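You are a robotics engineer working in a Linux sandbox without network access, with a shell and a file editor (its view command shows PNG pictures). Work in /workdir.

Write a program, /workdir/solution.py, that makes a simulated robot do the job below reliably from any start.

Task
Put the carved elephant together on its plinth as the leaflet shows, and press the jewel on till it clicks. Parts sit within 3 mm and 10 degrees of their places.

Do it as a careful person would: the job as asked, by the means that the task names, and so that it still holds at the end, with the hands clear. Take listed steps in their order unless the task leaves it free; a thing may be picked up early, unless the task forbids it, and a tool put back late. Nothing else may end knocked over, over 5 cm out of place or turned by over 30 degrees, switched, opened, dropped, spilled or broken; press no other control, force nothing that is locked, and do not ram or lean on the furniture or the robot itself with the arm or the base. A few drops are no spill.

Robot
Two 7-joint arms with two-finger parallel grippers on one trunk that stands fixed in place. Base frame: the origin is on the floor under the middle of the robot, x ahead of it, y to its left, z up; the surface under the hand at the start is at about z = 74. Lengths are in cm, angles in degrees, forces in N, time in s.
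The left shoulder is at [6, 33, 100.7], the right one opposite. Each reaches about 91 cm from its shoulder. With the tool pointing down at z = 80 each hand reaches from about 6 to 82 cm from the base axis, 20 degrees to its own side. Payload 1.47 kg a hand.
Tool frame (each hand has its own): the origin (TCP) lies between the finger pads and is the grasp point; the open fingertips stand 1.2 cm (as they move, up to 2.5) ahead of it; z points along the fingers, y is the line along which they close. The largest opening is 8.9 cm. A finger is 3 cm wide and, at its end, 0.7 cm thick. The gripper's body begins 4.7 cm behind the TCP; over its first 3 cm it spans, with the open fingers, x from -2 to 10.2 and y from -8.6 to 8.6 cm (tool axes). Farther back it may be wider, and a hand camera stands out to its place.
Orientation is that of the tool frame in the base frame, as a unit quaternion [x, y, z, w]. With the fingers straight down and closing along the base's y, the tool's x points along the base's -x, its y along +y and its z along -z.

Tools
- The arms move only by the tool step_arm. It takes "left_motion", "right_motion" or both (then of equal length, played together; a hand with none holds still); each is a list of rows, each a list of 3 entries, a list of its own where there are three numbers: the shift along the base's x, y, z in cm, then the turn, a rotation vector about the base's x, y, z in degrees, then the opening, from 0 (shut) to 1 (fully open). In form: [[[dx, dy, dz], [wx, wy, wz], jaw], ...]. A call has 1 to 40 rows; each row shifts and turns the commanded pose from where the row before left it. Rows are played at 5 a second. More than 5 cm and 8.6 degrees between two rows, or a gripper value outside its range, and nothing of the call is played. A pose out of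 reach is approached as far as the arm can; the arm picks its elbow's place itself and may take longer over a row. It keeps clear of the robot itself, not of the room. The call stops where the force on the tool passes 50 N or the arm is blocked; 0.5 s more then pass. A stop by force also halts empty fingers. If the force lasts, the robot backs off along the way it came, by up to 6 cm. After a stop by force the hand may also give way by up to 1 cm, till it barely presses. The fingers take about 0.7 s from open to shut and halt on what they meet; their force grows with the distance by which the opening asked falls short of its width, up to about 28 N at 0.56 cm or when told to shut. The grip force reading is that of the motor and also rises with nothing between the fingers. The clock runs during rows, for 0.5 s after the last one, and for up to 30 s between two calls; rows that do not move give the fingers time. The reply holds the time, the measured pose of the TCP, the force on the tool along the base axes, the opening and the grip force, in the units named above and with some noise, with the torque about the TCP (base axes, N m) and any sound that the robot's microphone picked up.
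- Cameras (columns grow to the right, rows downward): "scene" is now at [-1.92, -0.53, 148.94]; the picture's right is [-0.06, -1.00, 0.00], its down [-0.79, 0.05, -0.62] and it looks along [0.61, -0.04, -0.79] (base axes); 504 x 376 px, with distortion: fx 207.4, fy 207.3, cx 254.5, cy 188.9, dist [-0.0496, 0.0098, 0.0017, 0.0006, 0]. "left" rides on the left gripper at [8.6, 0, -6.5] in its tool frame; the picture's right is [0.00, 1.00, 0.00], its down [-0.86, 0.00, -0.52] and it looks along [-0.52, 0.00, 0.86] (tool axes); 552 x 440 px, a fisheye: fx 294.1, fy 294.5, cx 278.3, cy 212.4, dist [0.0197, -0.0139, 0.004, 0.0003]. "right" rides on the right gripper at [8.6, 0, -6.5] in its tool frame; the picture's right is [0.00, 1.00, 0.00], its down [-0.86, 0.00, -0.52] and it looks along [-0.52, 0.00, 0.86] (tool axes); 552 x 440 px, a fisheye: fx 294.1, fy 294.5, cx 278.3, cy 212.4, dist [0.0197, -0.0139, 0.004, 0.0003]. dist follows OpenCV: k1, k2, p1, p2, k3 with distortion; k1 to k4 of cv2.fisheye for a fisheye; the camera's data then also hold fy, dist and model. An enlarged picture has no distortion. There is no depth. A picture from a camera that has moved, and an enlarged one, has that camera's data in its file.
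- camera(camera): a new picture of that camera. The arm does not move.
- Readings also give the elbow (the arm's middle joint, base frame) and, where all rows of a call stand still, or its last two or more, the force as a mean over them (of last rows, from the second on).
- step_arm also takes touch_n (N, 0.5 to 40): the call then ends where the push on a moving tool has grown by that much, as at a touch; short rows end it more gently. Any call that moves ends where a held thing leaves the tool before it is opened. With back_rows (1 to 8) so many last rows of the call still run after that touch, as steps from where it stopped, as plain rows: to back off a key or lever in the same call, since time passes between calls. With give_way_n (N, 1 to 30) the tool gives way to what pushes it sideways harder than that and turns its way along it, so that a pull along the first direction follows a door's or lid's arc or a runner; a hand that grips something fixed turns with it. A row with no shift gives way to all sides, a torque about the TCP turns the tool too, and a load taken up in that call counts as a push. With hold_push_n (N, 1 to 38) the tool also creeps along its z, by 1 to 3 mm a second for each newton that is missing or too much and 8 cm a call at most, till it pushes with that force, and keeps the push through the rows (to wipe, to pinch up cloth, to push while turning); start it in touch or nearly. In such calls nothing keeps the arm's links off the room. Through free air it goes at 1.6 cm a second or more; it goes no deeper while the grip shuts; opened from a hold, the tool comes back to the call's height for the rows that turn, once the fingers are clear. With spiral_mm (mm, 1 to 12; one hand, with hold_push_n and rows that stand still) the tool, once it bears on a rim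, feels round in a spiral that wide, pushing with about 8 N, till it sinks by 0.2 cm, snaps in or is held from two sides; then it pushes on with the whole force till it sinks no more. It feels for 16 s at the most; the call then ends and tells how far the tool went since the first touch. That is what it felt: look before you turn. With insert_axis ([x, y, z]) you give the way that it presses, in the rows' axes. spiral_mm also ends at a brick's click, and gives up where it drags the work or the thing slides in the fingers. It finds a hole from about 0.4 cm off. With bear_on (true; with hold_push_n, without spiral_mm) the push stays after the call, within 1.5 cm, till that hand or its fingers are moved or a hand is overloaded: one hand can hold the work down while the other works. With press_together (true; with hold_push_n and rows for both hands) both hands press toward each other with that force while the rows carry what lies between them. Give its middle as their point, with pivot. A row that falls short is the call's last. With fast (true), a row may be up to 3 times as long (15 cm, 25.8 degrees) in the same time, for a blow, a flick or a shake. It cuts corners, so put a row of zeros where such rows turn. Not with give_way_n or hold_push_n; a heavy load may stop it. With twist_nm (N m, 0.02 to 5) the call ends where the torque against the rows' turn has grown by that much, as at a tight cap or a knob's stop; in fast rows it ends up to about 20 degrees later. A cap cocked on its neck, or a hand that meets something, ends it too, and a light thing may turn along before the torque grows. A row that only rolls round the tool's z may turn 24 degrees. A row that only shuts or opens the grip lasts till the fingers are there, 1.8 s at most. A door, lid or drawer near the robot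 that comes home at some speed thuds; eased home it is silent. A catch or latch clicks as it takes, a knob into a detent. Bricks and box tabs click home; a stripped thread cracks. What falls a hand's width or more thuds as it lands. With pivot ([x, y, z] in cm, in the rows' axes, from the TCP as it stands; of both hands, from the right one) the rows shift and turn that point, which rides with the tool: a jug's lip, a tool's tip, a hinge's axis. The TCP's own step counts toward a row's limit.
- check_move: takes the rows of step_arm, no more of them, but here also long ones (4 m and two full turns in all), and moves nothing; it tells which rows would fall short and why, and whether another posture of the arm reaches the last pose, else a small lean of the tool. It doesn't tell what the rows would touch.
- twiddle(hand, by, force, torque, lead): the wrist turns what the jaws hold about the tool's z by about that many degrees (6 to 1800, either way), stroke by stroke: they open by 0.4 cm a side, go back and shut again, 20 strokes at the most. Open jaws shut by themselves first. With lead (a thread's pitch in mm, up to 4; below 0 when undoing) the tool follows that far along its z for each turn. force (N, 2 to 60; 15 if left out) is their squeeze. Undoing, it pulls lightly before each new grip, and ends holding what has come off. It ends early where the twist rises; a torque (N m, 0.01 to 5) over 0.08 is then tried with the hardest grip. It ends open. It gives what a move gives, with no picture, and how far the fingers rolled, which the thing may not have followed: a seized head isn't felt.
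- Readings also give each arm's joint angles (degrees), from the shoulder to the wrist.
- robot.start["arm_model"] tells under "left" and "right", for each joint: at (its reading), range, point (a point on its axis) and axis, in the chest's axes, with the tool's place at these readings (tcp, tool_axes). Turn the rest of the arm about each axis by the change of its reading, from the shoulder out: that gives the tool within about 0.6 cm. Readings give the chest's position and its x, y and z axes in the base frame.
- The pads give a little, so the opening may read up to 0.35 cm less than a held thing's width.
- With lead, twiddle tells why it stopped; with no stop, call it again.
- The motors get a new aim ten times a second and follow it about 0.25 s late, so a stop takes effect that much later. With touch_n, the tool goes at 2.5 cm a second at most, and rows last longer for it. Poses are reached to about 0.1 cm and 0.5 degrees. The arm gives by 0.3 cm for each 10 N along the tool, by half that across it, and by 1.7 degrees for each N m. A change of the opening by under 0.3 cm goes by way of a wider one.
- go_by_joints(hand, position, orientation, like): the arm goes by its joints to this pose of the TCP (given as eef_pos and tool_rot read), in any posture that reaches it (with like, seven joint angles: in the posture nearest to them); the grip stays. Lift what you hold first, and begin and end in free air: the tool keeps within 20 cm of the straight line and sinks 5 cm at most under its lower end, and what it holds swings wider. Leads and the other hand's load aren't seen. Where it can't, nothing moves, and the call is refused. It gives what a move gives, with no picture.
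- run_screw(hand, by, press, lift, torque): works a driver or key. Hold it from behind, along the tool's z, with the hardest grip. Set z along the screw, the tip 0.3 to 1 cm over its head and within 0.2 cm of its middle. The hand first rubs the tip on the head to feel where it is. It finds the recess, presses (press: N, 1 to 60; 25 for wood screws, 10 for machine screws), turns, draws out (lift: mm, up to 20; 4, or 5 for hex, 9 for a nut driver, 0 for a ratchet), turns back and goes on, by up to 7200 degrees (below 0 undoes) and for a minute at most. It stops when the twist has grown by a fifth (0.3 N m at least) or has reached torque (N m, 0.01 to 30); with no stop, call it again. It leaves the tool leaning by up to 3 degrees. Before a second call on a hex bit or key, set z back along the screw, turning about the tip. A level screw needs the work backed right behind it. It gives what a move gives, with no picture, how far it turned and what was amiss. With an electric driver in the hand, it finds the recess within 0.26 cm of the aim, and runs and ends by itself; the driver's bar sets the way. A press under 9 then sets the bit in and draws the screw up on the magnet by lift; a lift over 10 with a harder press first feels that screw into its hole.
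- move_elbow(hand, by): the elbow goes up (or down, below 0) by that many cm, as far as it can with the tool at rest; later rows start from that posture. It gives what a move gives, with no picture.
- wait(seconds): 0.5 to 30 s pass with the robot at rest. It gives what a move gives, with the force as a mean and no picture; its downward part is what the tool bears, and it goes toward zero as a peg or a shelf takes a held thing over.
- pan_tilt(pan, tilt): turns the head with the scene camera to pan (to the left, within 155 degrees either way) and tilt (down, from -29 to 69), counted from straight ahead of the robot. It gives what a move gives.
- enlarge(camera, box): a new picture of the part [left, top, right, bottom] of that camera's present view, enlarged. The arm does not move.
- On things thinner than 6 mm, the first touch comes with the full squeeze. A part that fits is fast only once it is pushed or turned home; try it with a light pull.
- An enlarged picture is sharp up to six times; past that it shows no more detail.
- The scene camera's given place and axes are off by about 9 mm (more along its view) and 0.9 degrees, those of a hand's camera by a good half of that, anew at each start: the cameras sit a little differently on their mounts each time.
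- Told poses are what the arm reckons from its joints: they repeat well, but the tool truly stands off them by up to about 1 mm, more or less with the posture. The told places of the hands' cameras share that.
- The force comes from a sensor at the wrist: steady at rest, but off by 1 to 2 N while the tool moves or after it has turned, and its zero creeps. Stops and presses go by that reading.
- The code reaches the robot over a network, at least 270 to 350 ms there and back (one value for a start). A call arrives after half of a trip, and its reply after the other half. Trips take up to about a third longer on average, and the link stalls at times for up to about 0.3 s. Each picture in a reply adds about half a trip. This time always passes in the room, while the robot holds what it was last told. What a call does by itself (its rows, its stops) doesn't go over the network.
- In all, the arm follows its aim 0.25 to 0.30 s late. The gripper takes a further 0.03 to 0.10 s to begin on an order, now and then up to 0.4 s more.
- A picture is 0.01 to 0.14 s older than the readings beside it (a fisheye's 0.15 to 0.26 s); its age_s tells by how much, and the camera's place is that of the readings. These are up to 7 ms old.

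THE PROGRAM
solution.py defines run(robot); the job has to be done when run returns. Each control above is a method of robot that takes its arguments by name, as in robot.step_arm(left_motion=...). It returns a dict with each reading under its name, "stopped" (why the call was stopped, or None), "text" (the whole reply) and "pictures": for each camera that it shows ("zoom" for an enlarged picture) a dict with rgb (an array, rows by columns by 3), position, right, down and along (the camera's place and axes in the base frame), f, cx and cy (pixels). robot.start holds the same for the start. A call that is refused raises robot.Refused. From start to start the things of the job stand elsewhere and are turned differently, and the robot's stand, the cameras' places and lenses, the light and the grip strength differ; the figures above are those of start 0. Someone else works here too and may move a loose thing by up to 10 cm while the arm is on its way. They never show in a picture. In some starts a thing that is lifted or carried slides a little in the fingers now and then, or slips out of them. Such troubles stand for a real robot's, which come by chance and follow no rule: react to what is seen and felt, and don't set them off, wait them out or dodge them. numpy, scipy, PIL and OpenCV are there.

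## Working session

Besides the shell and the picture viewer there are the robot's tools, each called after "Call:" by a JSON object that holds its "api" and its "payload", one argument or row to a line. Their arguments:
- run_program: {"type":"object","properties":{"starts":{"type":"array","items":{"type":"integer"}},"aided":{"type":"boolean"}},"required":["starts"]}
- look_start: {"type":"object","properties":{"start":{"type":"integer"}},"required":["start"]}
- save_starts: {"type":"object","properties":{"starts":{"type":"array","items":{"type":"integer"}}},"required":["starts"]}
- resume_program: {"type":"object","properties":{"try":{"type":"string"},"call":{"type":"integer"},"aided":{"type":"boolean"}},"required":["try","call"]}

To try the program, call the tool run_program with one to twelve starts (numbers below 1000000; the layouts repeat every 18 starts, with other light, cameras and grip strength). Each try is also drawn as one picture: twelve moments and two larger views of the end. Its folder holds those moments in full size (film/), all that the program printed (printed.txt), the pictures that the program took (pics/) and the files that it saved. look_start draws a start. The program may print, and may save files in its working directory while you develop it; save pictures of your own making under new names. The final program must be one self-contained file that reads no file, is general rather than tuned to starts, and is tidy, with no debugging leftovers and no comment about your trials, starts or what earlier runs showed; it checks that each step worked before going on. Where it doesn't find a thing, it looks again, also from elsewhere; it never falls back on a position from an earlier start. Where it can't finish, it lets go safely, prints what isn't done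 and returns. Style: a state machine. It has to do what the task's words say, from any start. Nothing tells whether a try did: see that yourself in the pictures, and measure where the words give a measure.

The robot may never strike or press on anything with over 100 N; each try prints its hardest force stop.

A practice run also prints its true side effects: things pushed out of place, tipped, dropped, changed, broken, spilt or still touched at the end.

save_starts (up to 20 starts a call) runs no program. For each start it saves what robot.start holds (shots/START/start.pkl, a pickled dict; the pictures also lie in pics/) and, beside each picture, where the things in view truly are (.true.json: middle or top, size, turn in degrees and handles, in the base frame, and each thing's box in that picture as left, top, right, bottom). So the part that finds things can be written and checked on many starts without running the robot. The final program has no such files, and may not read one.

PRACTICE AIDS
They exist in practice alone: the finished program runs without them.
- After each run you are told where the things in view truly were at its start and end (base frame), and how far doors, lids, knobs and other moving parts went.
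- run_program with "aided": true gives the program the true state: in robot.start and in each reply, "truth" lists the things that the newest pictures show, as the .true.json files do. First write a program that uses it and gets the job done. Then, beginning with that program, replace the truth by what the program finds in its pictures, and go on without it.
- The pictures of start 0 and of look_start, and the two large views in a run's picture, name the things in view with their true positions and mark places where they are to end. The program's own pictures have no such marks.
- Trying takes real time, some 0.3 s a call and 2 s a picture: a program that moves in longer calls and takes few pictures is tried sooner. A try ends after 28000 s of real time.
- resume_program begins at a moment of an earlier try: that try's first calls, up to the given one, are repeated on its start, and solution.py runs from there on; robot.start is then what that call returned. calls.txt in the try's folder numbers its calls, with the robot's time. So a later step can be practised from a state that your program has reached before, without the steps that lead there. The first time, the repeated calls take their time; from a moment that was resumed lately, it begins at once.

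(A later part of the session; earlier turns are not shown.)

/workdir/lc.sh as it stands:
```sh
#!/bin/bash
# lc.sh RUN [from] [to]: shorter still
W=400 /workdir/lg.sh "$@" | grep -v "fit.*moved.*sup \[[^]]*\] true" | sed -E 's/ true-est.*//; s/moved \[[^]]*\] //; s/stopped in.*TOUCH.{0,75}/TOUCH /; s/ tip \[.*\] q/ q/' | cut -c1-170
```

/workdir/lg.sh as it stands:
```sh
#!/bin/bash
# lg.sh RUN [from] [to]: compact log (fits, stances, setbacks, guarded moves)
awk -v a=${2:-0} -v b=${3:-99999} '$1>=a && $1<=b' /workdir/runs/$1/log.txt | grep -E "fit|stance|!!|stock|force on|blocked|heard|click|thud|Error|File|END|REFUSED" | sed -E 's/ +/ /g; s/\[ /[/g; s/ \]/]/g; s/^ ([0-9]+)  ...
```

```bash
cd /workdir; cat src/50_world.py src/60_rig.py
```

```text
# ---------------------------------------------------------------- planning

WALL_GAP = 2.0
TRUNK_RADIUS = 19.0
LEAFLET_ROOM = Shape(("paper", np.vstack([box((-1.0, 18), (-22, 22), [0]), box((12.5, 15), (-22, 22), [28])])))
FAR = 3.0


class Setback(Exception):
    """A step did not work."""


class World:
    """What is known of the table, the things on it and the robot.  Walls stand behind it and to its right."""

    def __init__(self, hands):
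        self.hands, self.table, self.things = hands, None, []

    def known(self, *without):
        return [self.table] + [thing for thing in self.things if thing not in without]

    def scene(self):
        return self.known() + [finger for hand in self.hands for finger in hand.fingers]

    def of(self, kind):
        return [thing for thing in self.things if thing.kind is kind]

    def clearance(self, moving, without=(), reach=FAR):
        """The least gap between each set of balls and the room; beyond the reach it is not worked out."""
        flat = moving.reshape(-1, 4)
        points, radii = flat[:, :3], flat[:, 3]
        x, y, z = apply(inverse(self.table.pose), points).T
        gaps = np.minimum.reduce([z + 0.1, TABLE_HALF[0] + WALL_GAP - x, TABLE_HALF[1] + WALL_GAP + y]) - radii
        low, high = points.min(0, initial=np.inf), points.max(0, initial=-np.inf)
        for thing in self.known(*without)[1:]:
            shape, pose = LEAFLET_ROOM if thing.kind is LEAFLET else thing.shape, thing.pose
            centre = apply(pose, shape.centre)
            if box_distance(centre, low, high) < shape.radius + reach + 6:
                near = np.flatnonzero(length(points - centre) - radii < shape.radius + reach)
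                distance = shape.distance(apply(inverse(pose), points[near]), radii[near] + reach)
                gaps[near] = np.minimum(gaps[near], distance - radii[near])
        return np.minimum(gaps.reshape(moving.shape[:-1]).min(-1), reach)

    def arm_clearance(self, hand, postures, others, links_only=False):
        """The least gap, in each posture, between an arm with its load and itself, the room or the other balls."""
        tips, palm, links = np.split(hand.balls(postures), [-hand.bulk, -len(hand.arm.links)], axis=1)
        gripper = palm if links_only else np.concatenate([tips[:, ::6], palm], 1)
        outer = np.concatenate([gripper, links[:, hand.arm.links >= 5]], 1)
        exposed = [links[:, hand.arm.links > 2]] + ([] if links_only else [tips, palm])
        return np.minimum.reduce([self.clearance(np.concatenate(exposed, 1), [hand.load, hand.other.load]),
                                  (length(outer[..., :2]) - outer[..., 3]).min(1) - TRUNK_RADIUS,
                                  ball_gaps(gripper, links[:, hand.arm.links < 5]),
                                  ball_gaps(np.concatenate([gripper, links], 1), others) - 1.5])

    def postures(self, hand, tools, others, haste=0.0):
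        """For each tool pose the best posture in which the links are clear, and its cost."""
        options, costs = hand.arm.solve(tools)
        costs = costs + haste * np.abs(options - hand.posture).max(-1)
        postures, result = np.zeros((len(tools), 7)), np.full(len(tools), np.inf)
        order = np.argsort(costs, 1)
        for rank in (0, 1, 2, 3, 4, 6, 8, 11, 15):
            rows = np.flatnonzero(np.isinf(result) & np.isfinite(costs[np.arange(len(tools)), order[:, rank]]))
            tried = postures[rows] = options[rows, order[rows, rank]]
            gaps = self.arm_clearance(hand, tried, others, links_only=True)
            result[rows] = np.where(gaps > 1.2, costs[rows, order[rows, rank]] + 0.3 * (FAR - gaps), np.inf)
        return postures, result

    def way(self, hand, goal, margin=2.5):
        """Postures that lead to the goal through free air, or None.  Near its ends the margin may be less."""
        ends, others = np.array([hand.posture, goal]), hand.other.balls()
        end_tools, end_gaps = hand.arm.forward(ends)[0], self.arm_clearance(hand, ends, others)

        def roomy(postures):
            places = hand.arm.forward(postures)[0][:, :3, 3]
            needed = np.minimum(end_gaps, 1.5) - 0.2 + 0.06 * margin * length(places[:, None] - end_tools[:, :3, 3])
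            return self.arm_clearance(hand, postures, others) >= np.minimum(needed.min(1), margin)

        def passable(first, last):
            if any(length(refused - [first, last]).max() < 10 for refused in hand.arm.refused):
                return False
            postures = np.linspace(first, last, 3 + int(length((last - first) * hand.arm.LEVERS) / 1.5))
            places = hand.arm.forward(postures)[0][:, :3, 3]
            straight = np.linspace(places[0], places[-1], len(places))
            return (length(places - straight).max() < 17 and places[:, 2].min() > straight[:, 2].min() - 3
                    and roomy(postures[2::5]).all() and roomy(postures[1:-1]).all())

        if end_gaps[1] < 0.2:
            return None
        if passable(*ends):
            return [goal]
        inward = unit((hand.arm.shoulder * (1, 0.5, 1) - end_tools[:, :3, 3]) * (1, 1, 0))
        raised = [hand.arm.follow(shifted(end_tools, up * Z + back * inward), ends)[0]
                  for up, back in ((6, 0), (10, 4), (18, 10))]
        random = np.random.default_rng(len(hand.arm.refused))
        blends = random.dirichlet((0.5, 0.5, 0.5), 100) @ np.vstack([ends, REST_POSTURE])
        blends += random.normal(0, 14, blends.shape)
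        stops = np.clip(np.vstack([*raised, *hand.trail[-8:], blends]), *(hand.arm.limits + [[8], [-8]]))
        stops = np.vstack([ends, stops[roomy(stops) & (stops[:, 3] > 35)]])
        weights = length((stops[:, None] - stops) * hand.arm.LEVERS) + 15
        checked = set()
        while len(checked) < 150:
            distances, previous = dijkstra(weights, indices=0, return_predecessors=True)
            if np.isinf(distances[1]):
                break
            route = [1]
            while route[0]:
                route.insert(0, previous[route[0]])
            for a, b in set(zip(route, route[1:])) - checked:
                checked.add((a, b))
                weights[a, b] = 0.7 * weights[a, b] if passable(stops[a], stops[b]) else np.inf
            if np.isfinite(weights[route[:-1], route[1:]]).all():
                return list(stops[route[1:]])
        return None


@dataclass
class Grasps:
    """Ways to hold a part: the tool's pose in the part's frame, the width, a cost and the number of the grip."""
    tools: np.ndarray
    widths: np.ndarray
    costs: np.ndarray
    grips: np.ndarray


def opening_for(width):
    return np.minimum(width + 0.9, FULL_OPENING)


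@cache
def grasps_of(kind):
    rows = []
    for number, (middle, closing, width, cost) in enumerate(kind.grips):
        base = shift(*middle) @ swing(Y, closing)
        turned = np.concatenate([base @ turns(Y, np.arange(0, 360, 15)) @ turn(Z, flip) for flip in (0, 180)])
        for deep, aside in itertools.product((0.25, 0.5, 0.9, 1.5, 2.4), (0, -0.6, 0.6, -1.1, 1.1)):
            unsafe = 0.6 / min(deep, 1.5) + 0.6 / (1.6 - abs(aside)) - 0.75 + 20 * max(0, abs(aside) - deep - 0.55)
            rows += [(tool, width, cost + unsafe, number) for tool in turned @ shift(aside, 0, deep - fingertip(width))]
    tools, widths, costs, grips = map(np.array, zip(*rows))
    fingers = carried(tools, gripper_balls(opening_for(widths))).reshape(-1, 4)
    gaps = (kind.shape.distance(fingers[:, :3], fingers[:, 3] + 0.6) - fingers[:, 3]).reshape(len(tools), -1).min(1)
    costs = costs + 10 * np.maximum(0, 0.4 - gaps)
    return Grasps(*(values[gaps > 0.3] for values in (tools, widths, costs, grips)))


def present_grasp(hand):
    return Grasps(inverse(hand.load.local)[None], np.array([hand.width]), np.zeros(1), np.zeros(1, int))


@dataclass
class Stance:
    """How a hand holds a part where it is taken or left."""
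    hand: Hand
    part_pose: np.ndarray
    grasp: np.ndarray
    width: float
    posture: np.ndarray
    cost: float

    @property
    def opening(self):
        return opening_for(self.width)

    @property
    def tool(self):
        return self.part_pose @ self.grasp


class Stances:
    """The stances of one hand for each grasp and each of some poses of a part, examined only when needed.

    The empty hand comes and goes along its fingers.  The part comes and goes along its outlet, and upward beyond.
    """
    BACK_OFF, LIFT = 7.0, 5.0

    def __init__(self, world, hand, part, grasps, poses, outlet):
        self.world, self.hand, self.part, self.grasps, self.poses, self.outlet = world, hand, part, grasps, poses, outlet
        self.costs = np.array([self.estimate(pose @ grasps.tools) for pose in poses]).T
        self.examined = np.isinf(self.costs)
        self.postures = {}

    def estimate(self, tools):
        rise = tools[:, 2, :3]
        bottom = (tools[:, 2, 3] + rise[:, 2] * fingertip(self.grasps.widths) - 1.05 * np.abs(rise[:, 0])
                  - (opening_for(self.grasps.widths) / 2 + 0.6) * np.abs(rise[:, 1]))
        stretch = self.hand.arm.stretch(tools)
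        possible = (rise[:, 2] < 0.1) & (bottom > self.world.table.pose[2, 3] + 0.05) & (stretch < Arm.LONGEST)
        across = np.maximum(0, -10 - tools[:, 1, 3] * np.sign(self.hand.arm.shoulder[1]))
        return np.where(possible, 0.8 * (1 + rise[:, 2]) + 0.2 * (1 - rise[:, 0]) + 0.15 * across, np.inf)

    def examine(self, rows):
        """Works out the true cost of the most promising stance for each of the grasps."""
        columns = self.costs[rows].argmin(1)
        fresh = ~self.examined[rows, columns]
        rows, columns = rows[fresh], columns[fresh]
        self.examined[rows, columns] = True
        tools = self.poses[columns] @ self.grasps.tools[rows]
        gaps = np.ones(len(rows))
        grippers = carried(tools, gripper_balls(opening_for(self.grasps.widths[rows])))
        moves = [-back * tools[:, :3, 2] for back in (0, 1.5, 3.5, self.BACK_OFF)]
        moves += [np.tile(self.outlet + up * Z, (len(rows), 1)) for up in (0, self.LIFT / 2, self.LIFT)]
        for move in moves:
            live = np.flatnonzero(gaps > 0.15)
            moved = grippers[live] + np.insert(move[live], 3, 0, axis=1)[:, None]
            gaps[live] = np.minimum(gaps[live], self.world.clearance(moved, [self.part], 1.3) - 0.1 * length(move[live]))
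        self.costs[rows, columns] += np.where(gaps > 0.15, 5 * np.maximum(0, 0.5 - gaps), np.inf)

        rows, columns, tools = (values[gaps > 0.15] for values in (rows, columns, tools))
        parked = self.hand.other.balls(REST_POSTURE[None])[0]
        postures, costs = self.world.postures(self.hand, tools, parked)
        for end in (tools @ shift(0, 0, -self.BACK_OFF), shifted(tools, self.outlet + self.LIFT * Z)):
            live = np.flatnonzero(np.isfinite(costs))
            ends, changes = self.hand.arm.follow(end[live], postures[live])
            free = self.world.arm_clearance(self.hand, ends, parked, links_only=True) > 1
            costs[live] += np.where(free & (changes < 50), 0, np.inf)
        self.costs[rows, columns] += costs
        self.postures.update(zip(zip(rows, columns), postures))

    def settled(self, rows):
        return self.examined[rows, self.costs[rows].argmin(1)]

    def proven(self, rows):
        return np.where(self.examined[rows], self.costs[rows], np.inf)

    def stance(self, row):
        column, grasps = self.proven(row).argmin(), self.grasps
        return Stance(self.hand, self.poses[column], grasps.tools[row], grasps.widths[row],
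                      self.postures[row, column], self.costs[row, column] + grasps.costs[row])


def cheapest(tables, rows, count=1):
    """The numbers of so many grasps, out of the rows, that do about best in all the tables of stances."""
    own = tables[0].grasps.costs[rows]
    for patience in itertools.count(0.0, 0.15):
        hoped = own + sum(table.costs[rows].min(1) for table in tables)
        proven = own + sum(table.proven(rows).min(1) for table in tables)
        best = np.argsort(proven)[:count]
        pending = np.flatnonzero((hoped < proven) & (hoped < proven[best[-1]] - patience))
        if not len(pending):
            return rows[best[np.isfinite(proven[best])]]
        batch = rows[pending[np.argsort(hoped[pending])[:200]]]
        for table in tables:
            table.examine(batch)
            batch = batch[np.isfinite(table.costs[batch].min(1))]


def assortment(table, count):
    """The best few stances for each grip."""
    grips = table.grasps.grips
    return [table.stance(row) for grip in np.unique(grips)
            for row in cheapest([table], np.flatnonzero(grips == grip), count)]


def direct_plans(takes, leaves):
    """The best pair of stances for taking and leaving a part with one grasp, if there is one."""
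    rows = cheapest([leaves, takes], np.arange(len(takes.grasps.costs)))
    return [(takes.stance(row), leaves.stance(row)) for row in rows]


def handover_pair(kind, givings, takings):
    """The best (cost, giver's stance, taker's grasp, taker's stance) that leave each other room, or None."""
    best = None
    spins = kind.spins[::max(1, len(kind.spins) // 8)]
    takings = [(stance, spin @ stance.grasp) for stance in takings for spin in spins]
    if not givings or not takings:
        return None
    tools = np.array([grasp for _, grasp in takings])
    opened = gripper_balls([stance.opening for stance, _ in takings])
    costs = np.array([stance.cost for stance, _ in takings])
    for giving in sorted(givings, key=lambda stance: stance.cost):
        totals = giving.cost + costs + 0.5 * (1 + tools[:, :3, 2] @ giving.grasp[:3, 2])
        rows = np.flatnonzero((tools[:, :3, 2] @ giving.grasp[:3, 2] < 0.3) & (totals < (best[0] if best else np.inf)))
        gaps = np.ones(len(rows))
        for giver_back, taker_back in ((0, 0), (0, 2), (2, 0), (0, 5), (5, 0)):
            giver = carried(giving.grasp, gripper_balls([giving.opening])[0] - (0, 0, giver_back, 0))
            gaps = np.minimum(gaps, ball_gaps(carried(tools[rows], opened[rows] - (0, 0, taker_back, 0)), giver))
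            rows, gaps = rows[gaps > 0.4], gaps[gaps > 0.4]
        for row, total in zip(rows, totals[rows] + 2 * (1 - gaps)):
            if best is None or total < best[0]:
                best = total, giving, tools[row], takings[row][0]
    return best


def meeting(world, giver, grasp):
    """The posture in which a hand should offer its load, and the one in which the other hand should wait."""
    taker = giver.other
    poses = np.tile(np.eye(4), (1500, 1, 1))
    poses[:, :3, :3] = Rotation.random(len(poses), random_state=0).as_matrix()
    front = world.table.pose[0, 3] - TABLE_HALF[0]
    poses[:, :3, 3] = np.random.default_rng(0).uniform((front + 10, -25, 88), (front + 22, 20, 104), (len(poses), 3))
    offers, takes = poses @ inverse(giver.load.local), poses @ grasp
    natural = sum((tools[:, :3, 2] * unit(poses[:, :3, 3] - hand.arm.shoulder - 25 * Z)).sum(1)
                  for hand, tools in ((giver, offers), (taker, takes)))
    rows = np.argsort(-natural)[:200]
    offers, takes = offers[rows], takes[rows]
    giving, giver_costs = world.postures(giver, offers, NO_BALLS)
    taking, taker_costs = world.postures(taker, takes, NO_BALLS)
    waiting, change = taker.arm.follow(takes @ shift(0, 0, -Stances.BACK_OFF), taking)
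    change += giver.arm.follow(offers @ shift(0, 0, -Stances.BACK_OFF), giving)[1]
    costs = giver_costs + taker_costs + change / 50 + 0.05 * poses[rows, 2, 3]
    for row in np.argsort(costs)[:np.isfinite(costs).sum()]:
        stands = ((giver, giving[row, None]), (taker, np.array([taking[row], waiting[row]])))
        bulks = [hand.balls(postures)[0, -hand.bulk:] for hand, postures in stands]
        if ball_gaps(*bulks) > 1 and all(world.arm_clearance(*stand, NO_BALLS).min() > 2.5 for stand in stands):
            return giving[row], waiting[row]
    raise Setback("the hands find no place to meet")


def resting_stances(world, hand):
    """Stances for laying a hand's load on open table, each with the pose it will rest in; the handier first."""
    part, table = hand.load, world.table.pose
    spots = apply(table, grid(np.arange(-24, 5, 2), np.arange(-30, 31, 2), [0]))
    skins = np.vstack([apply(thing.pose, thing.shape.skin) for thing in world.known(part)[1:]])
    room = (cdist(spots[:, :2], skins[:, :2]) - 0.3 * (skins[:, 2] - table[2, 3])).min(1)
    merits = np.minimum(room, 7) - 0.12 * length((spots - (50, 0.3 * hand.arm.shoulder[1], 0))[:, :2])
    merits[room < 0.7 * part.shape.radius] = -np.inf
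    gripper = carried(inverse(part.local), gripper_balls([opening_for(hand.width)])[0])
    while np.isfinite(merits).any():
        spot = spots[merits.argmax()]
        merits[length(spots - spot) < 7] = -np.inf
        rests = np.array([shift(*spot) @ part.kind.resting(down, yaw) @ spin for down in part.kind.rests
                          for yaw in range(0, 360, 30) for spin in part.kind.spins])
        drops = np.maximum(0, spot[2] + 0.15 - lowest(carried(rests, gripper)))
        rests, drops = (values[drops <= min(drops.min() + 0.05, 0.8)] for values in (rests, drops))
        if len(rests):
            options = Stances(world, hand, part, present_grasp(hand), shifted(rests, np.outer(drops, Z)), 2 * Z)
            if len(cheapest([options], np.arange(1))):
                yield options.stance(0), rests[options.proven(0).argmin()]


# ------------------------------------------------------------------ moving

class Refusal(Setback):
    """The robot would not do what it was asked."""


class Rig:
    """The robot's controls, guarded by what is known of the room."""

    def __init__(self, robot):
        self.robot, self.steady, self.clicked = robot, True, False
        self.hands = left, right = [Hand(robot.start, name) for name in ("left", "right")]
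        left.other, right.other = right, left
        self.world = World(self.hands)

    def ask(self, control, **arguments):
        try:
            reply = getattr(self.robot, control)(**arguments)
        except self.robot.Refused as refusal:
            raise Refusal(f"the robot refused: {refusal}") from None
        self.clicked |= bool(re.search("heard.*(snap|click)", reply["text"]))
        return reply

    def act(self, control, **arguments):
        reply = self.ask(control, **arguments)
        self.steady = control != "go_by_joints"
        for hand in self.hands:
            hand.read(reply)
        for hand in self.hands:
            if hand.load and hand.opening == 0 and hand.width < 0.4 * hand.load_width:
                raise Setback(f"the {hand.unload().kind.name} slipped out of the fingers")
        return reply

    def settle(self):
        if not self.steady:
            self.act("wait", seconds=0.5)

    def play(self, hand, rows, **options):
        rows = [[list(map(float, six[:3])), list(map(float, six[3:])), float(opening / FULL_OPENING)]
                for six, opening in rows]
        return self.act("step_arm", **{f"{hand.name}_motion": rows}, **options)

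    def set_fingers(self, hand, *openings):
        if openings != (hand.opening,):
            hand.opening = openings[-1]
            self.play(hand, [(np.zeros(6), opening) for opening in openings])

    def glide(self, hand, goal, first=2.0, last=2.0, **options):
        """Moves the tool straight to a pose; the first and the last rows are so long at most."""
        self.settle()
        start = hand.tool.pose
        six = np.concatenate([goal[:3, 3] - start[:3, 3], rotation_vector(goal @ inverse(start))])
        size, marks = max(length(six[:3]), length(six[3:]) / 4, 0.01), [0]
        fastest = 0.5 if options else 2.0
        while marks[-1] < size:
            row = first if first == last else min(first + 0.3 * marks[-1], last + 0.15 * (size - marks[-1]))
            marks.append(min(size, marks[-1] + max(min(row, fastest), size / 39)))
        return self.play(hand, [(six * row / size, hand.opening) for row in np.diff(marks)], **options)

    def sweep(self, hand, goal, **options):
        """Glides through what should be free air."""
        stopped = self.glide(hand, goal, **options)["stopped"]
        if stopped or length(hand.tool.pose[:3, 3] - goal[:3, 3]) > 0.6:
            raise Setback(stopped or "the arm fell short")

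    def travel(self, hand, posture):
        """Takes an arm to a posture round all obstacles; if the robot refuses one way, by another."""
        if np.abs(posture - hand.posture).max() > 4:
            try:
                self.follow(hand, self.find_way(hand, posture))
            except Refusal:
                self.follow(hand, self.find_way(hand, posture))

    def find_way(self, hand, posture):
        """A roomy way, or else a narrow one.  The other arm, if empty, gives way if it has to."""
        way = self.world.way(hand, posture) or self.world.way(hand, posture, margin=0.8)
        if way is None and not hand.other.load:
            self.follow(hand.other, self.world.way(hand.other, REST_POSTURE, margin=0.8) or [])
            way = self.world.way(hand, posture, margin=0.8)
        if way is None:
            hand.arm.refused.append(np.array([hand.posture, posture]))
            raise Setback(f"the {hand.name} arm has no free way")
        return way

    def follow(self, hand, way):
        for posture in way:
            pose = hand.arm.forward(posture[None])[0][0]
            hand.trail.append(hand.posture)
            try:
                reply = self.act("go_by_joints", hand=hand.name, position=pose[:3, 3].tolist(), like=posture.tolist(),
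                                 orientation=Rotation.from_matrix(pose[:3, :3]).as_quat().tolist())
            except Refusal:
                hand.arm.refused.append(np.array([hand.posture, posture]))
                raise
            if reply["stopped"]:
                raise Setback(reply["stopped"])

    def park(self, *hands):
        for hand in hands:
            self.travel(hand, REST_POSTURE)

    def seize(self, hand, part, width):
        """Shuts the fingers on a part; if it is not between them, they open again."""
        opening = hand.opening
        self.set_fingers(hand, min(width + 0.2, opening - 0.35), 0)
        if not max(0.1, 0.85 * width - 0.45) < hand.width < 1.05 * width + 0.35:
            self.set_fingers(hand, opening)
            raise Setback(f"the fingers did not get hold of the {part.kind.name}")
        part.put(part.pose, hand.tool)
        hand.load, hand.load_width = part, hand.width

    def let_go(self, hand):
        self.set_fingers(hand, hand.width + 0.1, hand.width + 0.45, opening_for(hand.width))
```

```bash
cd /workdir; cat src/25_kinds.py; for s in 0 1 2 3 4 5; do echo == $s; grep '!!' runs/019_start$s/log.txt | cut -c1-150; done
```

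```text
@dataclass(eq=False)
class Kind:
    """A sort of thing.

    rests: its directions that may point down when it lies about.
    period: the least turn about its z that makes no difference.
    grips: where the pads may touch it, as (middle, closing direction, width, cost).
    depth: how far it slides onto its carrier.
    passable: whether it has room for both hands at once.
    """
    name: str
    shape: Shape
    rests: tuple = (-Z,)
    period: int = 360
    grips: tuple = ()
    depth: float = 0.0
    passable: bool = True

    @property
    def step(self):
        """The spacing of the places at which it is sought."""
        return min(0.25 + 0.07 * self.shape.radius, 1.5)

    @cached_property
    def spins(self):
        return np.array([turn(Z, angle) for angle in range(0, 360, self.period)])

    def resting(self, down, yaw=0):
        """The pose in which it rests on a level surface, with its middle over the origin."""
        pose = turn(Z, yaw) @ swing(down, -Z)
        return shift(*-apply(pose, self.shape.centre)[:2], -apply(pose, self.shape.points)[:, 2].min()) @ pose

    def resting_poses(self, rests):
        step = 12 if self.shape.radius > 6 else 15
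        return [self.resting(down, yaw) for down in rests
                for yaw in range(0, self.period if abs(unit(down)[2]) == 1 else 360, step)]

    def places(self, middle, half):
        return middle + grid(*[np.arange(-h, h + 1e-6, self.step) for h in half])


def fan(middle, angles, width, cost):
    """Grips whose closing direction is turned from y about z by each of the angles."""
    return [(middle, apply(turn(Z, angle), Y), width, cost) for angle in angles]


ROUND = 15
PLINTH = Kind("plinth", plinth_shape(), period=180)
LEG = Kind("leg", leg_shape(), (-Z, X), ROUND, depth=1.0,
           grips=[((0, 0, 4.3), Y, 2.5, 0), ((0, 0, 0.5), Y, 2.4, 1)])
BODY = Kind("body", body_shape(), (-Z, Y, -Y), depth=0.9,
            grips=[((0.3, 0, 2.2), Y, 5.8, 0)])
SADDLE = Kind("saddle", saddle_shape(), (-Z, Z, X, Y), 180, depth=2.3,
              grips=[((0, 0, -2.1), Y, 6.8, 0), ((0, 0, 0.2), X, 4.6, 0.5), ((0, 0, 1.0), Y, 2.8, 1)])
HEAD = Kind("head", head_shape(), (-Z, Y, -Y, -X, Z - 0.25 * X), depth=1.6,
            grips=[((0, 0, 2.4), Y, 4.5, 0), ((0, 0, 2.2), Z, 4.4, 0.5), *fan((0, 0, 2.4), (-45, 45), 4.5, 2.2)])
TUSK = Kind("tusk", tusk_shape(), (X,), ROUND, depth=1.1, passable=False,
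            grips=[((0, 0, 1.0), Y, 0.85, 0), ((0, 0, 1.45), Y, 0.85, 0)])
EAR = Kind("ear", ear_shape(), (X, -X), depth=1.0,
           grips=[((0, 1.7, 0.8), X, 0.55, 0), ((0, 2.5, -2.0), X, 0.55, 1.5), ((0, 2.0, -1.0), Z, 4.9, 1.5)])
TAIL = Kind("tail", tail_shape(), (Y, -Y), depth=1.0,
            grips=[((0, 0, 0.65), Y, 1.1, 0), ((-2.03, 0, -2.8), Y, 0.9, 1.5), ((-2.03, 0, -2.8), X, 0.9, 1),
                   ((-0.73, 0, -0.15), X - 0.8 * Z, 2.45, 1.5), ((0, 0, -0.04), Z, 1.86, 2),
                   ((-0.82, 0, -1.47), X + 1.7 * Z, 5.5, 2.5)])
CUP = Kind("cup", cup_shape(), (-Z, Z + 0.5 * X, X), 90, depth=1.0,
           grips=[*fan((0, 0, 1.5), (15, 45, 75), 4.1, 0), ((0, 0, 2.7), Y, 0.6, 2)])
JEWEL = Kind("jewel", jewel_shape(), (-Z, X - 0.2 * Z, X + 0.25 * Z), ROUND, depth=0.95, passable=False,
             grips=[((0, 0, 1.4), Y, 2.3, 0)])
EAR_HOLDER = Kind("ear holder", ear_holder_shape())
TUSK_REST = Kind("tusk rest", tusk_rest_shape())
LEG_HOLDER = Kind("leg holder", leg_holder_shape(), period=180)
LEAFLET = Kind("leaflet", leaflet_shape())
TABLE = Kind("table", table_shape())
FINGER = Kind("finger", finger_shape())

# What a holder holds, in which poses, and with how much play.
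BERTHS = {
    EAR_HOLDER: (EAR, [shift(x, -1.60, HOLDER_TOP + 0.03) @ turn(X, -3) for x in (0, 6.60)], (0.06, 2)),
    TUSK_REST: (TUSK, [shift(-1.48, y, 1.77) @ turn(Y, 89) for y in (2.48, -2.48)], (0.05, 0.06, 0.3, 1, 1.5, 0.01)),
}


== 0
 377  649.6 !! left tusk: neither hand can get at the part
 390  665.3 !! left tusk: neither hand can get at the part
 403  681.0 !! left tusk: neither hand can get at the part
 415  695.4 !! left tusk: neither hand can get at the part
 427  710.3 !! left tusk: neither hand can get at the part
 440  727.3 !! left tusk: neither hand can get at the part
 441  732.7 !! Not done: left tusk, right tusk, left ear, right ear, tail, cup, jewel
== 1
 479  876.4 !! right tusk: neither hand can get at the part
 490  883.5 !! right tusk: neither hand can get at the part
 499  883.5 !! right tusk: neither hand can get at the part
 508  883.5 !! right tusk: neither hand can get at the part
 517  883.5 !! right tusk: neither hand can get at the part
 517  883.5 !! Not done: right tusk, left ear, right ear, tail, cup, jewel
== 2
 316  527.4 !! head: the part is not where it was
 384  650.9 !! left tusk: the robot refused: it found no way there; nothing moved
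 498  848.0 !! right tusk: neither hand can get at the part
 509  861.1 !! right tusk: neither hand can get at the part
 524  876.9 !! right tusk: neither hand can get at the part
 539  892.7 !! right tusk: neither hand can get at the part
 553  905.7 !! right tusk: neither hand can get at the part
 564  910.0 !! right tusk: neither hand can get at the part
 564  910.0 !! Not done: right tusk, left ear, right ear, tail, cup, jewel
== 3
 477  864.5 !! right tusk: neither hand can get at the part
 491  880.9 !! right tusk: neither hand can get at the part
 505  896.9 !! right tusk: neither hand can get at the part
 519  912.4 !! right tusk: neither hand can get at the part
 533  928.5 !! right tusk: neither hand can get at the part
 546  943.3 !! right tusk: neither hand can get at the part
 548  949.0 !! Not done: right tusk, left ear, right ear, tail, cup, jewel
== 4
 438  739.8 !! right tusk: neither hand can get at the part
 453  759.3 !! right tusk: neither hand can get at the part
 467  778.2 !! right tusk: neither hand can get at the part
 482  796.1 !! right tusk: neither hand can get at the part
 497  814.2 !! right tusk: neither hand can get at the part
 512  831.8 !! right tusk: neither hand can get at the part
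 515  839.4 !! Not done: right tusk, left ear, right ear, tail, cup, jewel
== 5
 413  720.5 !! left tusk: neither hand can get at the part
 425  736.2 !! left tusk: neither hand can get at the part
 437  751.4 !! left tusk: neither hand can get at the part
 448  759.2 !! left tusk: neither hand can get at the part
 457  759.2 !! left tusk: neither hand can get at the part
 457  759.2 !! Not done: left tusk, right tusk, left ear, right ear, tail, cup, jewel
```

```bash
cd /workdir; cat src/40_arm.py; grep -n -A14 "def tusk_shape\|def tusk_rest_shape\|def head_shape" src/20_models.py | cut -c1-170; grep -n "TUSK_SOCKET" src/20_models.py; cat dev/ld.py; ls runs/019_start0/*.pkl | tail -5
```

```text
# ------------------------------------------------------------ robot models
# A ball is (x, y, z, radius).  A posture is seven joint angles.

FULL_OPENING = 8.89
REST_POSTURE = np.array([-38, -26, 36, 104, 15, 98, 0], float)


def fingertip(width):
    """How far the fingertips stand ahead of the TCP at an opening."""
    return np.sqrt(5.5 ** 2 - (width / 2 - 0.9) ** 2) - 3.0


def balls(radius, xs, ys, zs):
    return grid(xs, ys, zs, [radius])


FINGER_BALLS = np.vstack([
    balls(0.15, (-1.05, -0.35, 0.35, 1.05), (0.15, 0.57), [-0.15]),
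    balls(0.15, (-1.35, 1.35), (0.15, 0.57), [-0.33]),
    balls(0.36, (-1.2, 1.2), [0.36], (-0.75, -1.4, -2.1, -2.9, -3.7)),
    balls(0.36, (-0.42, 0.42), [0.36], [-0.6]),
    balls(0.69, (-0.3, 0.3), [0.69], (-1.45, -2.3, -3.3)),
    balls(1.0, (-0.5, 0.5), [1.1], [-4.7])])
PALM_BALLS = np.vstack([
    balls(2.0, (-1.2, 1.2), (-3.7, -1.25, 1.25, 3.7), [-6.2]),
    balls(3.9, [0], (-1.9, 1.9), [-9.8]),
    balls(4.7, [0], [0], (-13.5, -17.0)),
    balls(1.6, [0], (-4.6, 4.6), [-16.5]),
    [(9.4, 0, -7.7, 2.8), (5.5, 0, -10.6, 1.8), (-4.2, 0, -9.8, 3.0)]])


def gripper_balls(widths):
    """The gripper at each of the openings, in its tool frame."""
    w = np.asarray(widths, float)[:, None]
    finger = FINGER_BALLS + np.stack([0 * w, w / 2, fingertip(w), 0 * w], -1)
    knee = np.stack([0 * w, 4.6 + 0.37 * w, -3.9 - 0.12 * w - 0.02 * w ** 2, 1.2 + 0 * w], -1)
    links = [knee + share * (finger[:, -1:] * (0, 1, 1, 1) - knee) for share in (0, 0.35, 0.7)]
    side = np.concatenate([finger, *links], 1)
    return np.concatenate([side, side * (1, -1, 1, 1), np.tile(PALM_BALLS, (len(w), 1, 1))], 1)


def carried(poses, local_balls):
    """Balls moved by each of the poses."""
    centres = apply(poses, local_balls[..., :3])
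    return np.concatenate([centres, np.broadcast_to(local_balls[..., 3:], centres.shape[:-1] + (1,))], -1)


def lowest(moving):
    return (moving[..., 2] - moving[..., 3]).min(-1)


def ball_gaps(moving, fixed):
    """The least gap between each set of moving balls and the fixed ones."""
    a, b = np.float32(moving), np.float32(fixed)
    squares = ((length(a[..., :3]) ** 2)[..., None] + (length(b[..., :3]) ** 2)[..., None, :]
               - 2 * a[..., :3] @ np.swapaxes(b[..., :3], -1, -2))
    return (np.sqrt(np.abs(squares)) - a[..., 3:] - b[..., None, :, 3]).min((-1, -2), initial=np.inf)


def angle_about(axis, u, v):
    """The turn about the axis that takes u toward v."""
    return np.degrees(np.arctan2(np.cross(u, v) @ axis, (u * v).sum(-1) - (u @ axis) * (v @ axis)))


def angles_for(axis, u, v, product):
    """The two turns of u about the axis that give it this dot product with v; NaN if there is none."""
    cosine = (product - (u @ axis) * (v @ axis)) / (length(np.cross(axis, u)) * length(np.cross(axis, v)) + 1e-9)
    spread = np.where(np.abs(cosine) < 1.0001, np.degrees(np.arccos(np.clip(cosine, -1, 1))), np.nan)
    return angle_about(axis, u, v)[..., None] + spread[:, None] * SIDES


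class Arm:
    """The kinematics of one arm, from the robot's own account of its joints."""
    ROLLS = np.arange(-168, 169, 6)
    LONGEST = 64.3
    LEVERS = np.radians([60, 60, 45, 50, 22, 26, 10])

    def __init__(self, start, name):
        model, chest = start["arm_model"][name], pose_from(start["chest position"], start["chest axes"])
        self.at, self.limits = np.array(model["at"]), np.transpose(model["range"])
        self.points, self.axes = apply(chest, model["point"]), unit(model["axis"] @ chest[:3, :3].T)
        self.tool = chest @ pose_from(model["tcp"], model["tool_axes"])
        self.shoulder = self.points[0]
        self.links, self.link_balls = self.clothe()
        self.refused = []

    def clothe(self):
        """Balls round the links, and for each the number of joints that move it."""
        shoulder, _, top, elbow, wrist, _, flange = self.points
        hinge, bend, nod = self.axes[1::2] * np.sign(self.axes[0] @ Z)
        forearm = self.axes[4] * np.sign(self.axes[4] @ (wrist - elbow))
        parts = [(0, shoulder - d * Z, 6) for d in (8, 15, 22)]
        parts += [(2, shoulder + s * (top - shoulder) + d * hinge, 6) for s in (0, 0.45) for d in (0, 7)]
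        parts += [(3, shoulder + 0.75 * (top - shoulder), 5.5), (3, elbow, 5.5), (4, elbow - 7.5 * bend, 7.0)]
        parts += [(4, wrist - 27 * forearm - 6.0 * bend, 6.0)]
        parts += [(4, wrist - d * forearm, 5) for d in (25, 19)]
        parts += [(5, wrist - d * forearm - e * nod, 4.6) for d, e in ((13, 1), (7, 4), (0, 5.3))]
        parts += [(6, wrist + nod, 4.8)] + [(6, flange - d * self.tool[:3, 2], 4.9) for d in (6, 9, 11.5)]
        return np.array([link for link, _, _ in parts]), np.array([(*at, radius) for _, at, radius in parts])

    def joint(self, number, angles):
        return turns(self.axes[number], angles, self.points[number])

    def forward(self, postures):
        """The tool's pose and the links' balls in each posture."""
        moved, centres = np.eye(4), np.tile(self.link_balls, (len(postures), 1, 1))
        for number, angles in enumerate(np.transpose(postures - self.at)):
            moved = moved @ self.joint(number, angles)
            rows = self.links == number + 1
            centres[:, rows] = carried(moved, self.link_balls[rows])
        return moved @ self.tool, centres

    def stretch(self, tools):
        """The least distance from shoulder to wrist with the tool in each pose."""
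        wrist = apply(inverse(self.tool), self.points[5])
        shoulder = np.einsum("...ji,...j", tools[..., :3, :3], self.shoulder - tools[..., :3, 3])
        return np.hypot(length(shoulder[..., :2]) - length(wrist[:2]), shoulder[..., 2] - wrist[2])

    def solve(self, tools):
        """For each tool pose, a row of postures that reach it and how awkward each is (infinite if none)."""
        shoulder, elbow, wrist, axes = self.shoulder, self.points[3], self.points[5], self.axes
        hands = ((tools @ inverse(self.tool))[:, None] @ self.joint(6, self.at[6] - self.ROLLS)).reshape(-1, 4, 4)
        back = np.einsum("nji,nj->ni", hands[:, :3, :3], shoulder - hands[:, :3, 3]) - wrist
        upper, lower = shoulder - elbow, wrist - elbow
        bends = angles_for(axes[3], lower, upper, (upper @ upper + lower @ lower - length(back) ** 2) / 2)[:, 1]
        toward = apply(self.joint(3, -bends), shoulder) - wrist
        nods = angles_for(axes[5], back, axes[4], toward @ axes[4])
        rows, branches = np.nonzero(np.isfinite(nods) & (length(back) < self.LONGEST)[:, None])
        bends, nods = bends[rows], nods[rows, branches]
        twists = angle_about(axes[4], apply(turns(axes[5], nods), back[rows, None])[:, 0], toward[rows])
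        rest = hands[rows] @ self.joint(5, -nods) @ self.joint(4, -twists) @ self.joint(3, -bends)
        pointing = rest[:, :3, :3] @ axes[2]
        rolls = self.ROLLS[rows % len(self.ROLLS)] - self.at[6]
        postures, costs = np.zeros((len(hands), 2, 2, 7)), np.full((len(hands), 2, 2), np.inf)
        for branch, lifts in enumerate(angles_for(axes[1], axes[2], axes[0], pointing @ axes[0]).T):
            pans = angle_about(axes[0], apply(turns(axes[1], lifts), axes[2]), pointing)
            left = turns(axes[1], -lifts) @ turns(axes[0], -pans) @ rest
            swivels = angle_about(axes[2], axes[3], left[:, :3, :3] @ axes[3])
            found = (np.stack([pans, lifts, swivels, bends, twists, nods, rolls], 1) + self.at + 180) % 360 - 180
            room = np.minimum(found - self.limits[0], self.limits[1] - found).min(1)
            cost = (length(found / (120, 200, 70, np.inf, 130, np.inf, 300)) ** 2 + np.maximum(0, 1 - room / 20)
                    + np.maximum(0, length(back[rows]) - self.LONGEST + 3) / 3 + np.clip(2 - found[:, 5] / 10, 0, 1.5))
            for _, goal in self.refused:
                cost += np.maximum(0, 5 - length(found - goal) / 10)
            postures[rows, branches, branch] = found
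            costs[rows, branches, branch] = np.where((room > 6) & (cost < 4), cost, np.inf)
        return postures.reshape(len(tools), 4 * len(self.ROLLS), 7), costs.reshape(len(tools), 4 * len(self.ROLLS))

    def follow(self, tools, postures):
        """For each tool pose the posture nearest to a given one, and by how much the joints differ."""
        options, costs = self.solve(tools)
        change = np.where(np.isfinite(costs), length(options - postures[..., None, :]), np.inf)
        return options[np.arange(len(tools)), change.argmin(1)], change.min(1)


def told_pose(picture):
    return pose_from(picture["position"], [picture[axis] for axis in ("right", "down", "along")])


class Camera:
    """A camera whose lens rides on a carrier; the robot tells where it believes the lens to be."""

    def __init__(self, name, picture, carrier, wobble):
        self.name, self.carrier, self.wobble = name, carrier, wobble
        self.mount = inverse(carrier.pose) @ told_pose(picture)
        self.lens = Thing(local=self.mount, parent=carrier)
        self.size = np.array(picture["rgb"].shape[1::-1])
        self.focal, self.centre = picture["f"], np.array([picture["cx"], picture["cy"]])

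    def window(self, point, radius):
        """The part of the picture that shows a ball, or None if its middle is out of view."""
        seen = apply(inverse(self.lens.pose), point)
        angle, spread = np.radians(angle_between(seen, Z)), np.arctan2(radius, length(seen))
        if self.name == "scene":
            slope = np.tan(min(angle, 1.1))
            angle, spread = slope * (1 - 0.04 * slope ** 2), spread * (1 + 0.6 * slope ** 2)
        middle = self.centre + self.focal * angle * unit(seen[:2])
        if np.minimum(middle, self.size - middle).min() < 20:
            return None
        half = np.clip(self.focal * spread / self.size[1], 1 / 12, 1 / 2) * self.size
        middle = np.clip(middle, half, self.size - half)
        return [int(v) for v in (*(middle - half), *(middle + half))]


class Hand:
    """An arm with its gripper and camera, as last read."""

    def __init__(self, start, name):
        self.name, self.arm, self.tool = name, Arm(start, name), Thing()
        self.bulk = len(PALM_BALLS) + len(self.arm.links)
        self.fingers = [Thing(FINGER, parent=self.tool) for _ in SIDES]
        self.posture = self.width = self.force = self.load = self.load_width = self.other = None
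        self.read(start)
        self.opening, self.trail = self.width, []
        self.camera = Camera(name, start["pictures"][name], self.tool, wobble=(0.06, 0.08))

    def read(self, reply):
        spin = Rotation.from_quat(reply[f"{self.name}_tool_rot"]).as_rotvec(degrees=True)
        self.tool.local = shift(*reply[f"{self.name}_eef_pos"]) @ turn(spin)
        self.posture = np.array(reply[f"{self.name}_joint angles"], float)
        self.force = np.array(reply[f"{self.name}_contact_force"], float)
        self.width = reply[f"{self.name}_width"]
        for finger, yaw in zip(self.fingers, (0, 180)):
            finger.local = turn(Z, yaw) @ shift(0, self.width / 2, fingertip(self.width))

    def unload(self, carrier=None):
        part, self.load = self.load, None
        part.put(part.pose, carrier)
        return part

    def tool_balls(self):
        """The gripper and its load, in the tool frame."""
        local = gripper_balls([self.width])[0]
        if self.load is None:
            return local
        return np.vstack([np.insert(apply(self.load.local, self.load.shape.skin), 3, 0.1, axis=1), local])

    def balls(self, postures=None):
        """Load, gripper and arm in each posture, or as they stand."""
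        if postures is None:
            return np.vstack([carried(self.tool.pose, self.tool_balls()), self.arm.forward(self.posture[None])[1][0]])
        tools, links = self.arm.forward(postures)
        return np.concatenate([carried(tools, self.tool_balls()), links], 1)


64:def head_shape():
65-    return Shape(
66-        ("red", loft(2.60, (0, 1.67, 1.60), (0.71, 2.11, 2.03), (1.79, 2.28, 2.19), (2.91, 2.29, 2.19),
67-                     (3.86, 2.08, 1.98), (HEAD_TOP, 1.72, 1.65))),
68-        *tube("red", (1.75, 2.26, 1.06), (2.87, 1.62, 0.87), (3.66, 1.13, 0.77), (4.25, 1.08, 0.74),
69-              (5.01, 1.38, 0.68), (5.50, 2.08, 0.64), (5.62, 2.96, 0.58), (5.36, 3.95, 0.52),
70-              (5.11, 4.82, 0.46), (5.29, 5.33, 0.44), (5.68, 5.60, 0.45)),
71-        *mirrored("gold", apply(TUSK_SOCKET, lathe((-1.30, 0.62), (-0.10, 0.61), (0, 0.57)))),
72-        *mirrored("hole", apply(TUSK_SOCKET, round_hole(0, 0.34))),
73-        *mirrored("hole", square_hole(0, 0.29, 0.49) + EAR_SLOT),
74-        ("hole", square_hole(0, 0.59, 0.59)))
75-
76-
77:def tusk_shape():
78-    return Shape(
79-        ("ivory", lathe((0, 0.43), (1.19, 0.42), (2.33, 0.36), (3.36, 0.25), (4.18, 0.07))),
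80-        ("pale", lathe((-1.10, 0.19), (-0.90, 0.30), (0, 0.30))))
81-
82-
83-def ear_shape():
84-    half, crown, pit, chin, cheek = 0.24, (1.42, 1.47), (0.91, 0), (1.24, -0.21), (1.49, -0.96)
85-    return Shape(
86-        ("red", post((0, half, 0.45), (-0.78, half, 0.45), (-1.00, 0.14, 0.34))),
87-        ("red", plate(half, (-0.53, 0), (-0.56, 0.61), (0.41, 1.19), crown, pit)),
88-        ("red", plate(half, pit, crown, chin)),
89-        ("red", plate(half, chin, crown, cheek)),
90-        ("red", plate(half, crown, (2.47, 1.37), (3.41, 0.68), (3.77, -0.47), (3.47, -1.87), (2.74, -3.07),
91-                      (2.20, -3.45), (1.89, -3.44), (1.46, -2.94), cheek)))
--
129:def tusk_rest_shape():
130-    return Shape(
131-        ("oak", post((0, 2.80, 5.00), (0.80, 2.80, 5.00))),
132-        *[("oak", post((0.80, 0.30, 5.00), (1.82, 0.30, 5.00)) + x * X) for x in (-2.08, 1.30)])
133-
134-
135-def leg_holder_shape():
136-    return Shape(
137-        ("oak", post((0, 10.2, 2.80), (2, 10.2, 2.80))),
138-        *[("hole", round_hole(2, 0.45) + k * 2.60 * X) for k in (-3, -1, 1, 3)])
139-
140-
141-def leaflet_shape():
142-    return Shape(("paper", apply(turn(Y, 26.0), box((0, 0.40), (-21.0, 21.0), (0, 29.7)))))
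143-
17:TUSK_SOCKET = shift(2.35, 1.74, 1.10) @ turn(Z, 28.5) @ turn(Y, 82.0)
71:        *mirrored("gold", apply(TUSK_SOCKET, lathe((-1.30, 0.62), (-0.10, 0.61), (0, 0.57)))),
72:        *mirrored("hole", apply(TUSK_SOCKET, round_hole(0, 0.34))),
exec(open('/workdir/dev/dv.py').read())
os.chdir('/workdir/v'); exec(open('/workdir/dev/hook.py').read()); RESUME=STOP=None; print=builtins.print; _LOG=sys.stdout
def load(p):
    j=_load(sorted(glob.glob('/workdir/runs/'+p+'*.pkl'))[0],None); _D['job']=j; return j
_save=lambda j:None
runs/019_start0/s0427_SEEK.pkl
runs/019_start0/s0435_CHOOSE.pkl
runs/019_start0/s0435_LOCATE.pkl
runs/019_start0/s0440_GIVE_UP.pkl
runs/019_start0/s0440_PLAN.pkl
```

```bash
cd /workdir; ls runs/019_start1 | grep -v "^d0\|^s0"; ls runs/019_start1/film; ./lc.sh 019_start1 330 480
```

```text
calls.txt
film
film.png
log.txt
pics
printed.txt
solution.py
00_0s.png
01_50s.png
02_80s.png
03_126s.png
04_169s.png
05_222s.png
06_296s.png
07_372s.png
08_460s.png
09_573s.png
10_749s.png
11_905s.png
331 step r [41.87 -9.46 77.24] F [.1,.0,-.1] w 4.37 rows 20 {touch_n: 3} TOUCH 
337 stance right cost 1.3 tilt 15 q [6. 11. 25. 145. -45. 17. 72.]
346 stance right cost .3 tilt 16 q [23. 48. 1. 68. -9. 50. 30.]
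351 fit head [s,r] doubt .103 sup [.82 1.] ref [.76 .48] err [.15 7.47 .97]
358 fit head [s,r,l] doubt .065 sup [.85 1.] ref [.77 .56] err [.08 2.5 .61]
362 fit head [r] doubt .166 sup [.85 1.] ref [.76 .1] err [0. -.04 .5]
367 fit head [r,s] doubt .106 sup [.86 1.] ref [.76 .4] err [.08 .01 .59]
379 stance right cost 3.1 tilt 46 q [18. 54. -15. 78. -33. 70. 126.]
395 stance right cost 3.1 tilt 46 q [18. 54. -15. 78. -33. 70. 126.]
402 step r [43.89 -8.37 76.81] F [-.3,.0,.1] w .81 rows 20 {touch_n: 3} TOUCH 
410 stance right cost 10.4 tilt 13 q [23. 21. 13. 125. -21. 44. 144.]
416 step r [44.06 -9.41 76.79] F [.2,.0,1.0] w 1.69 rows 15 {touch_n: 3.5} TOUCH 
420 stance right cost 2.7 tilt 50 q [42. 61. -15. 56. -43. 55. 30.]
424 fit tusk [r] doubt .176 sup [.77 .89] ref [.81 .37] err [4.8 2.65 1.47]
434 fit tusk [r,l,l] doubt .090 sup [.85 .85] ref [.82 .68] err [.18 2.06 1.91]
438 fit tusk [l,r] doubt .114 sup [.86 .67] ref [.86 .34] err [.22 -.02 .84]
447 fit tusk [r,r] doubt .057 sup [.96 .8] ref [.88 .79] err [.07 .07 8.28]
459 stance right cost 3.3 tilt 31 q [10. 57. -13. 66. -21. 67. 114.]
469 stance right cost 3.3 tilt 31 q [10. 57. -13. 66. -21. 67. 114.]
473 step r [44.72 -10.09 76.91] F [.1,-.2,.5] w .83 rows 20 {touch_n: 3} TOUCH 
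479 !! right tusk: neither hand can get at the part
```

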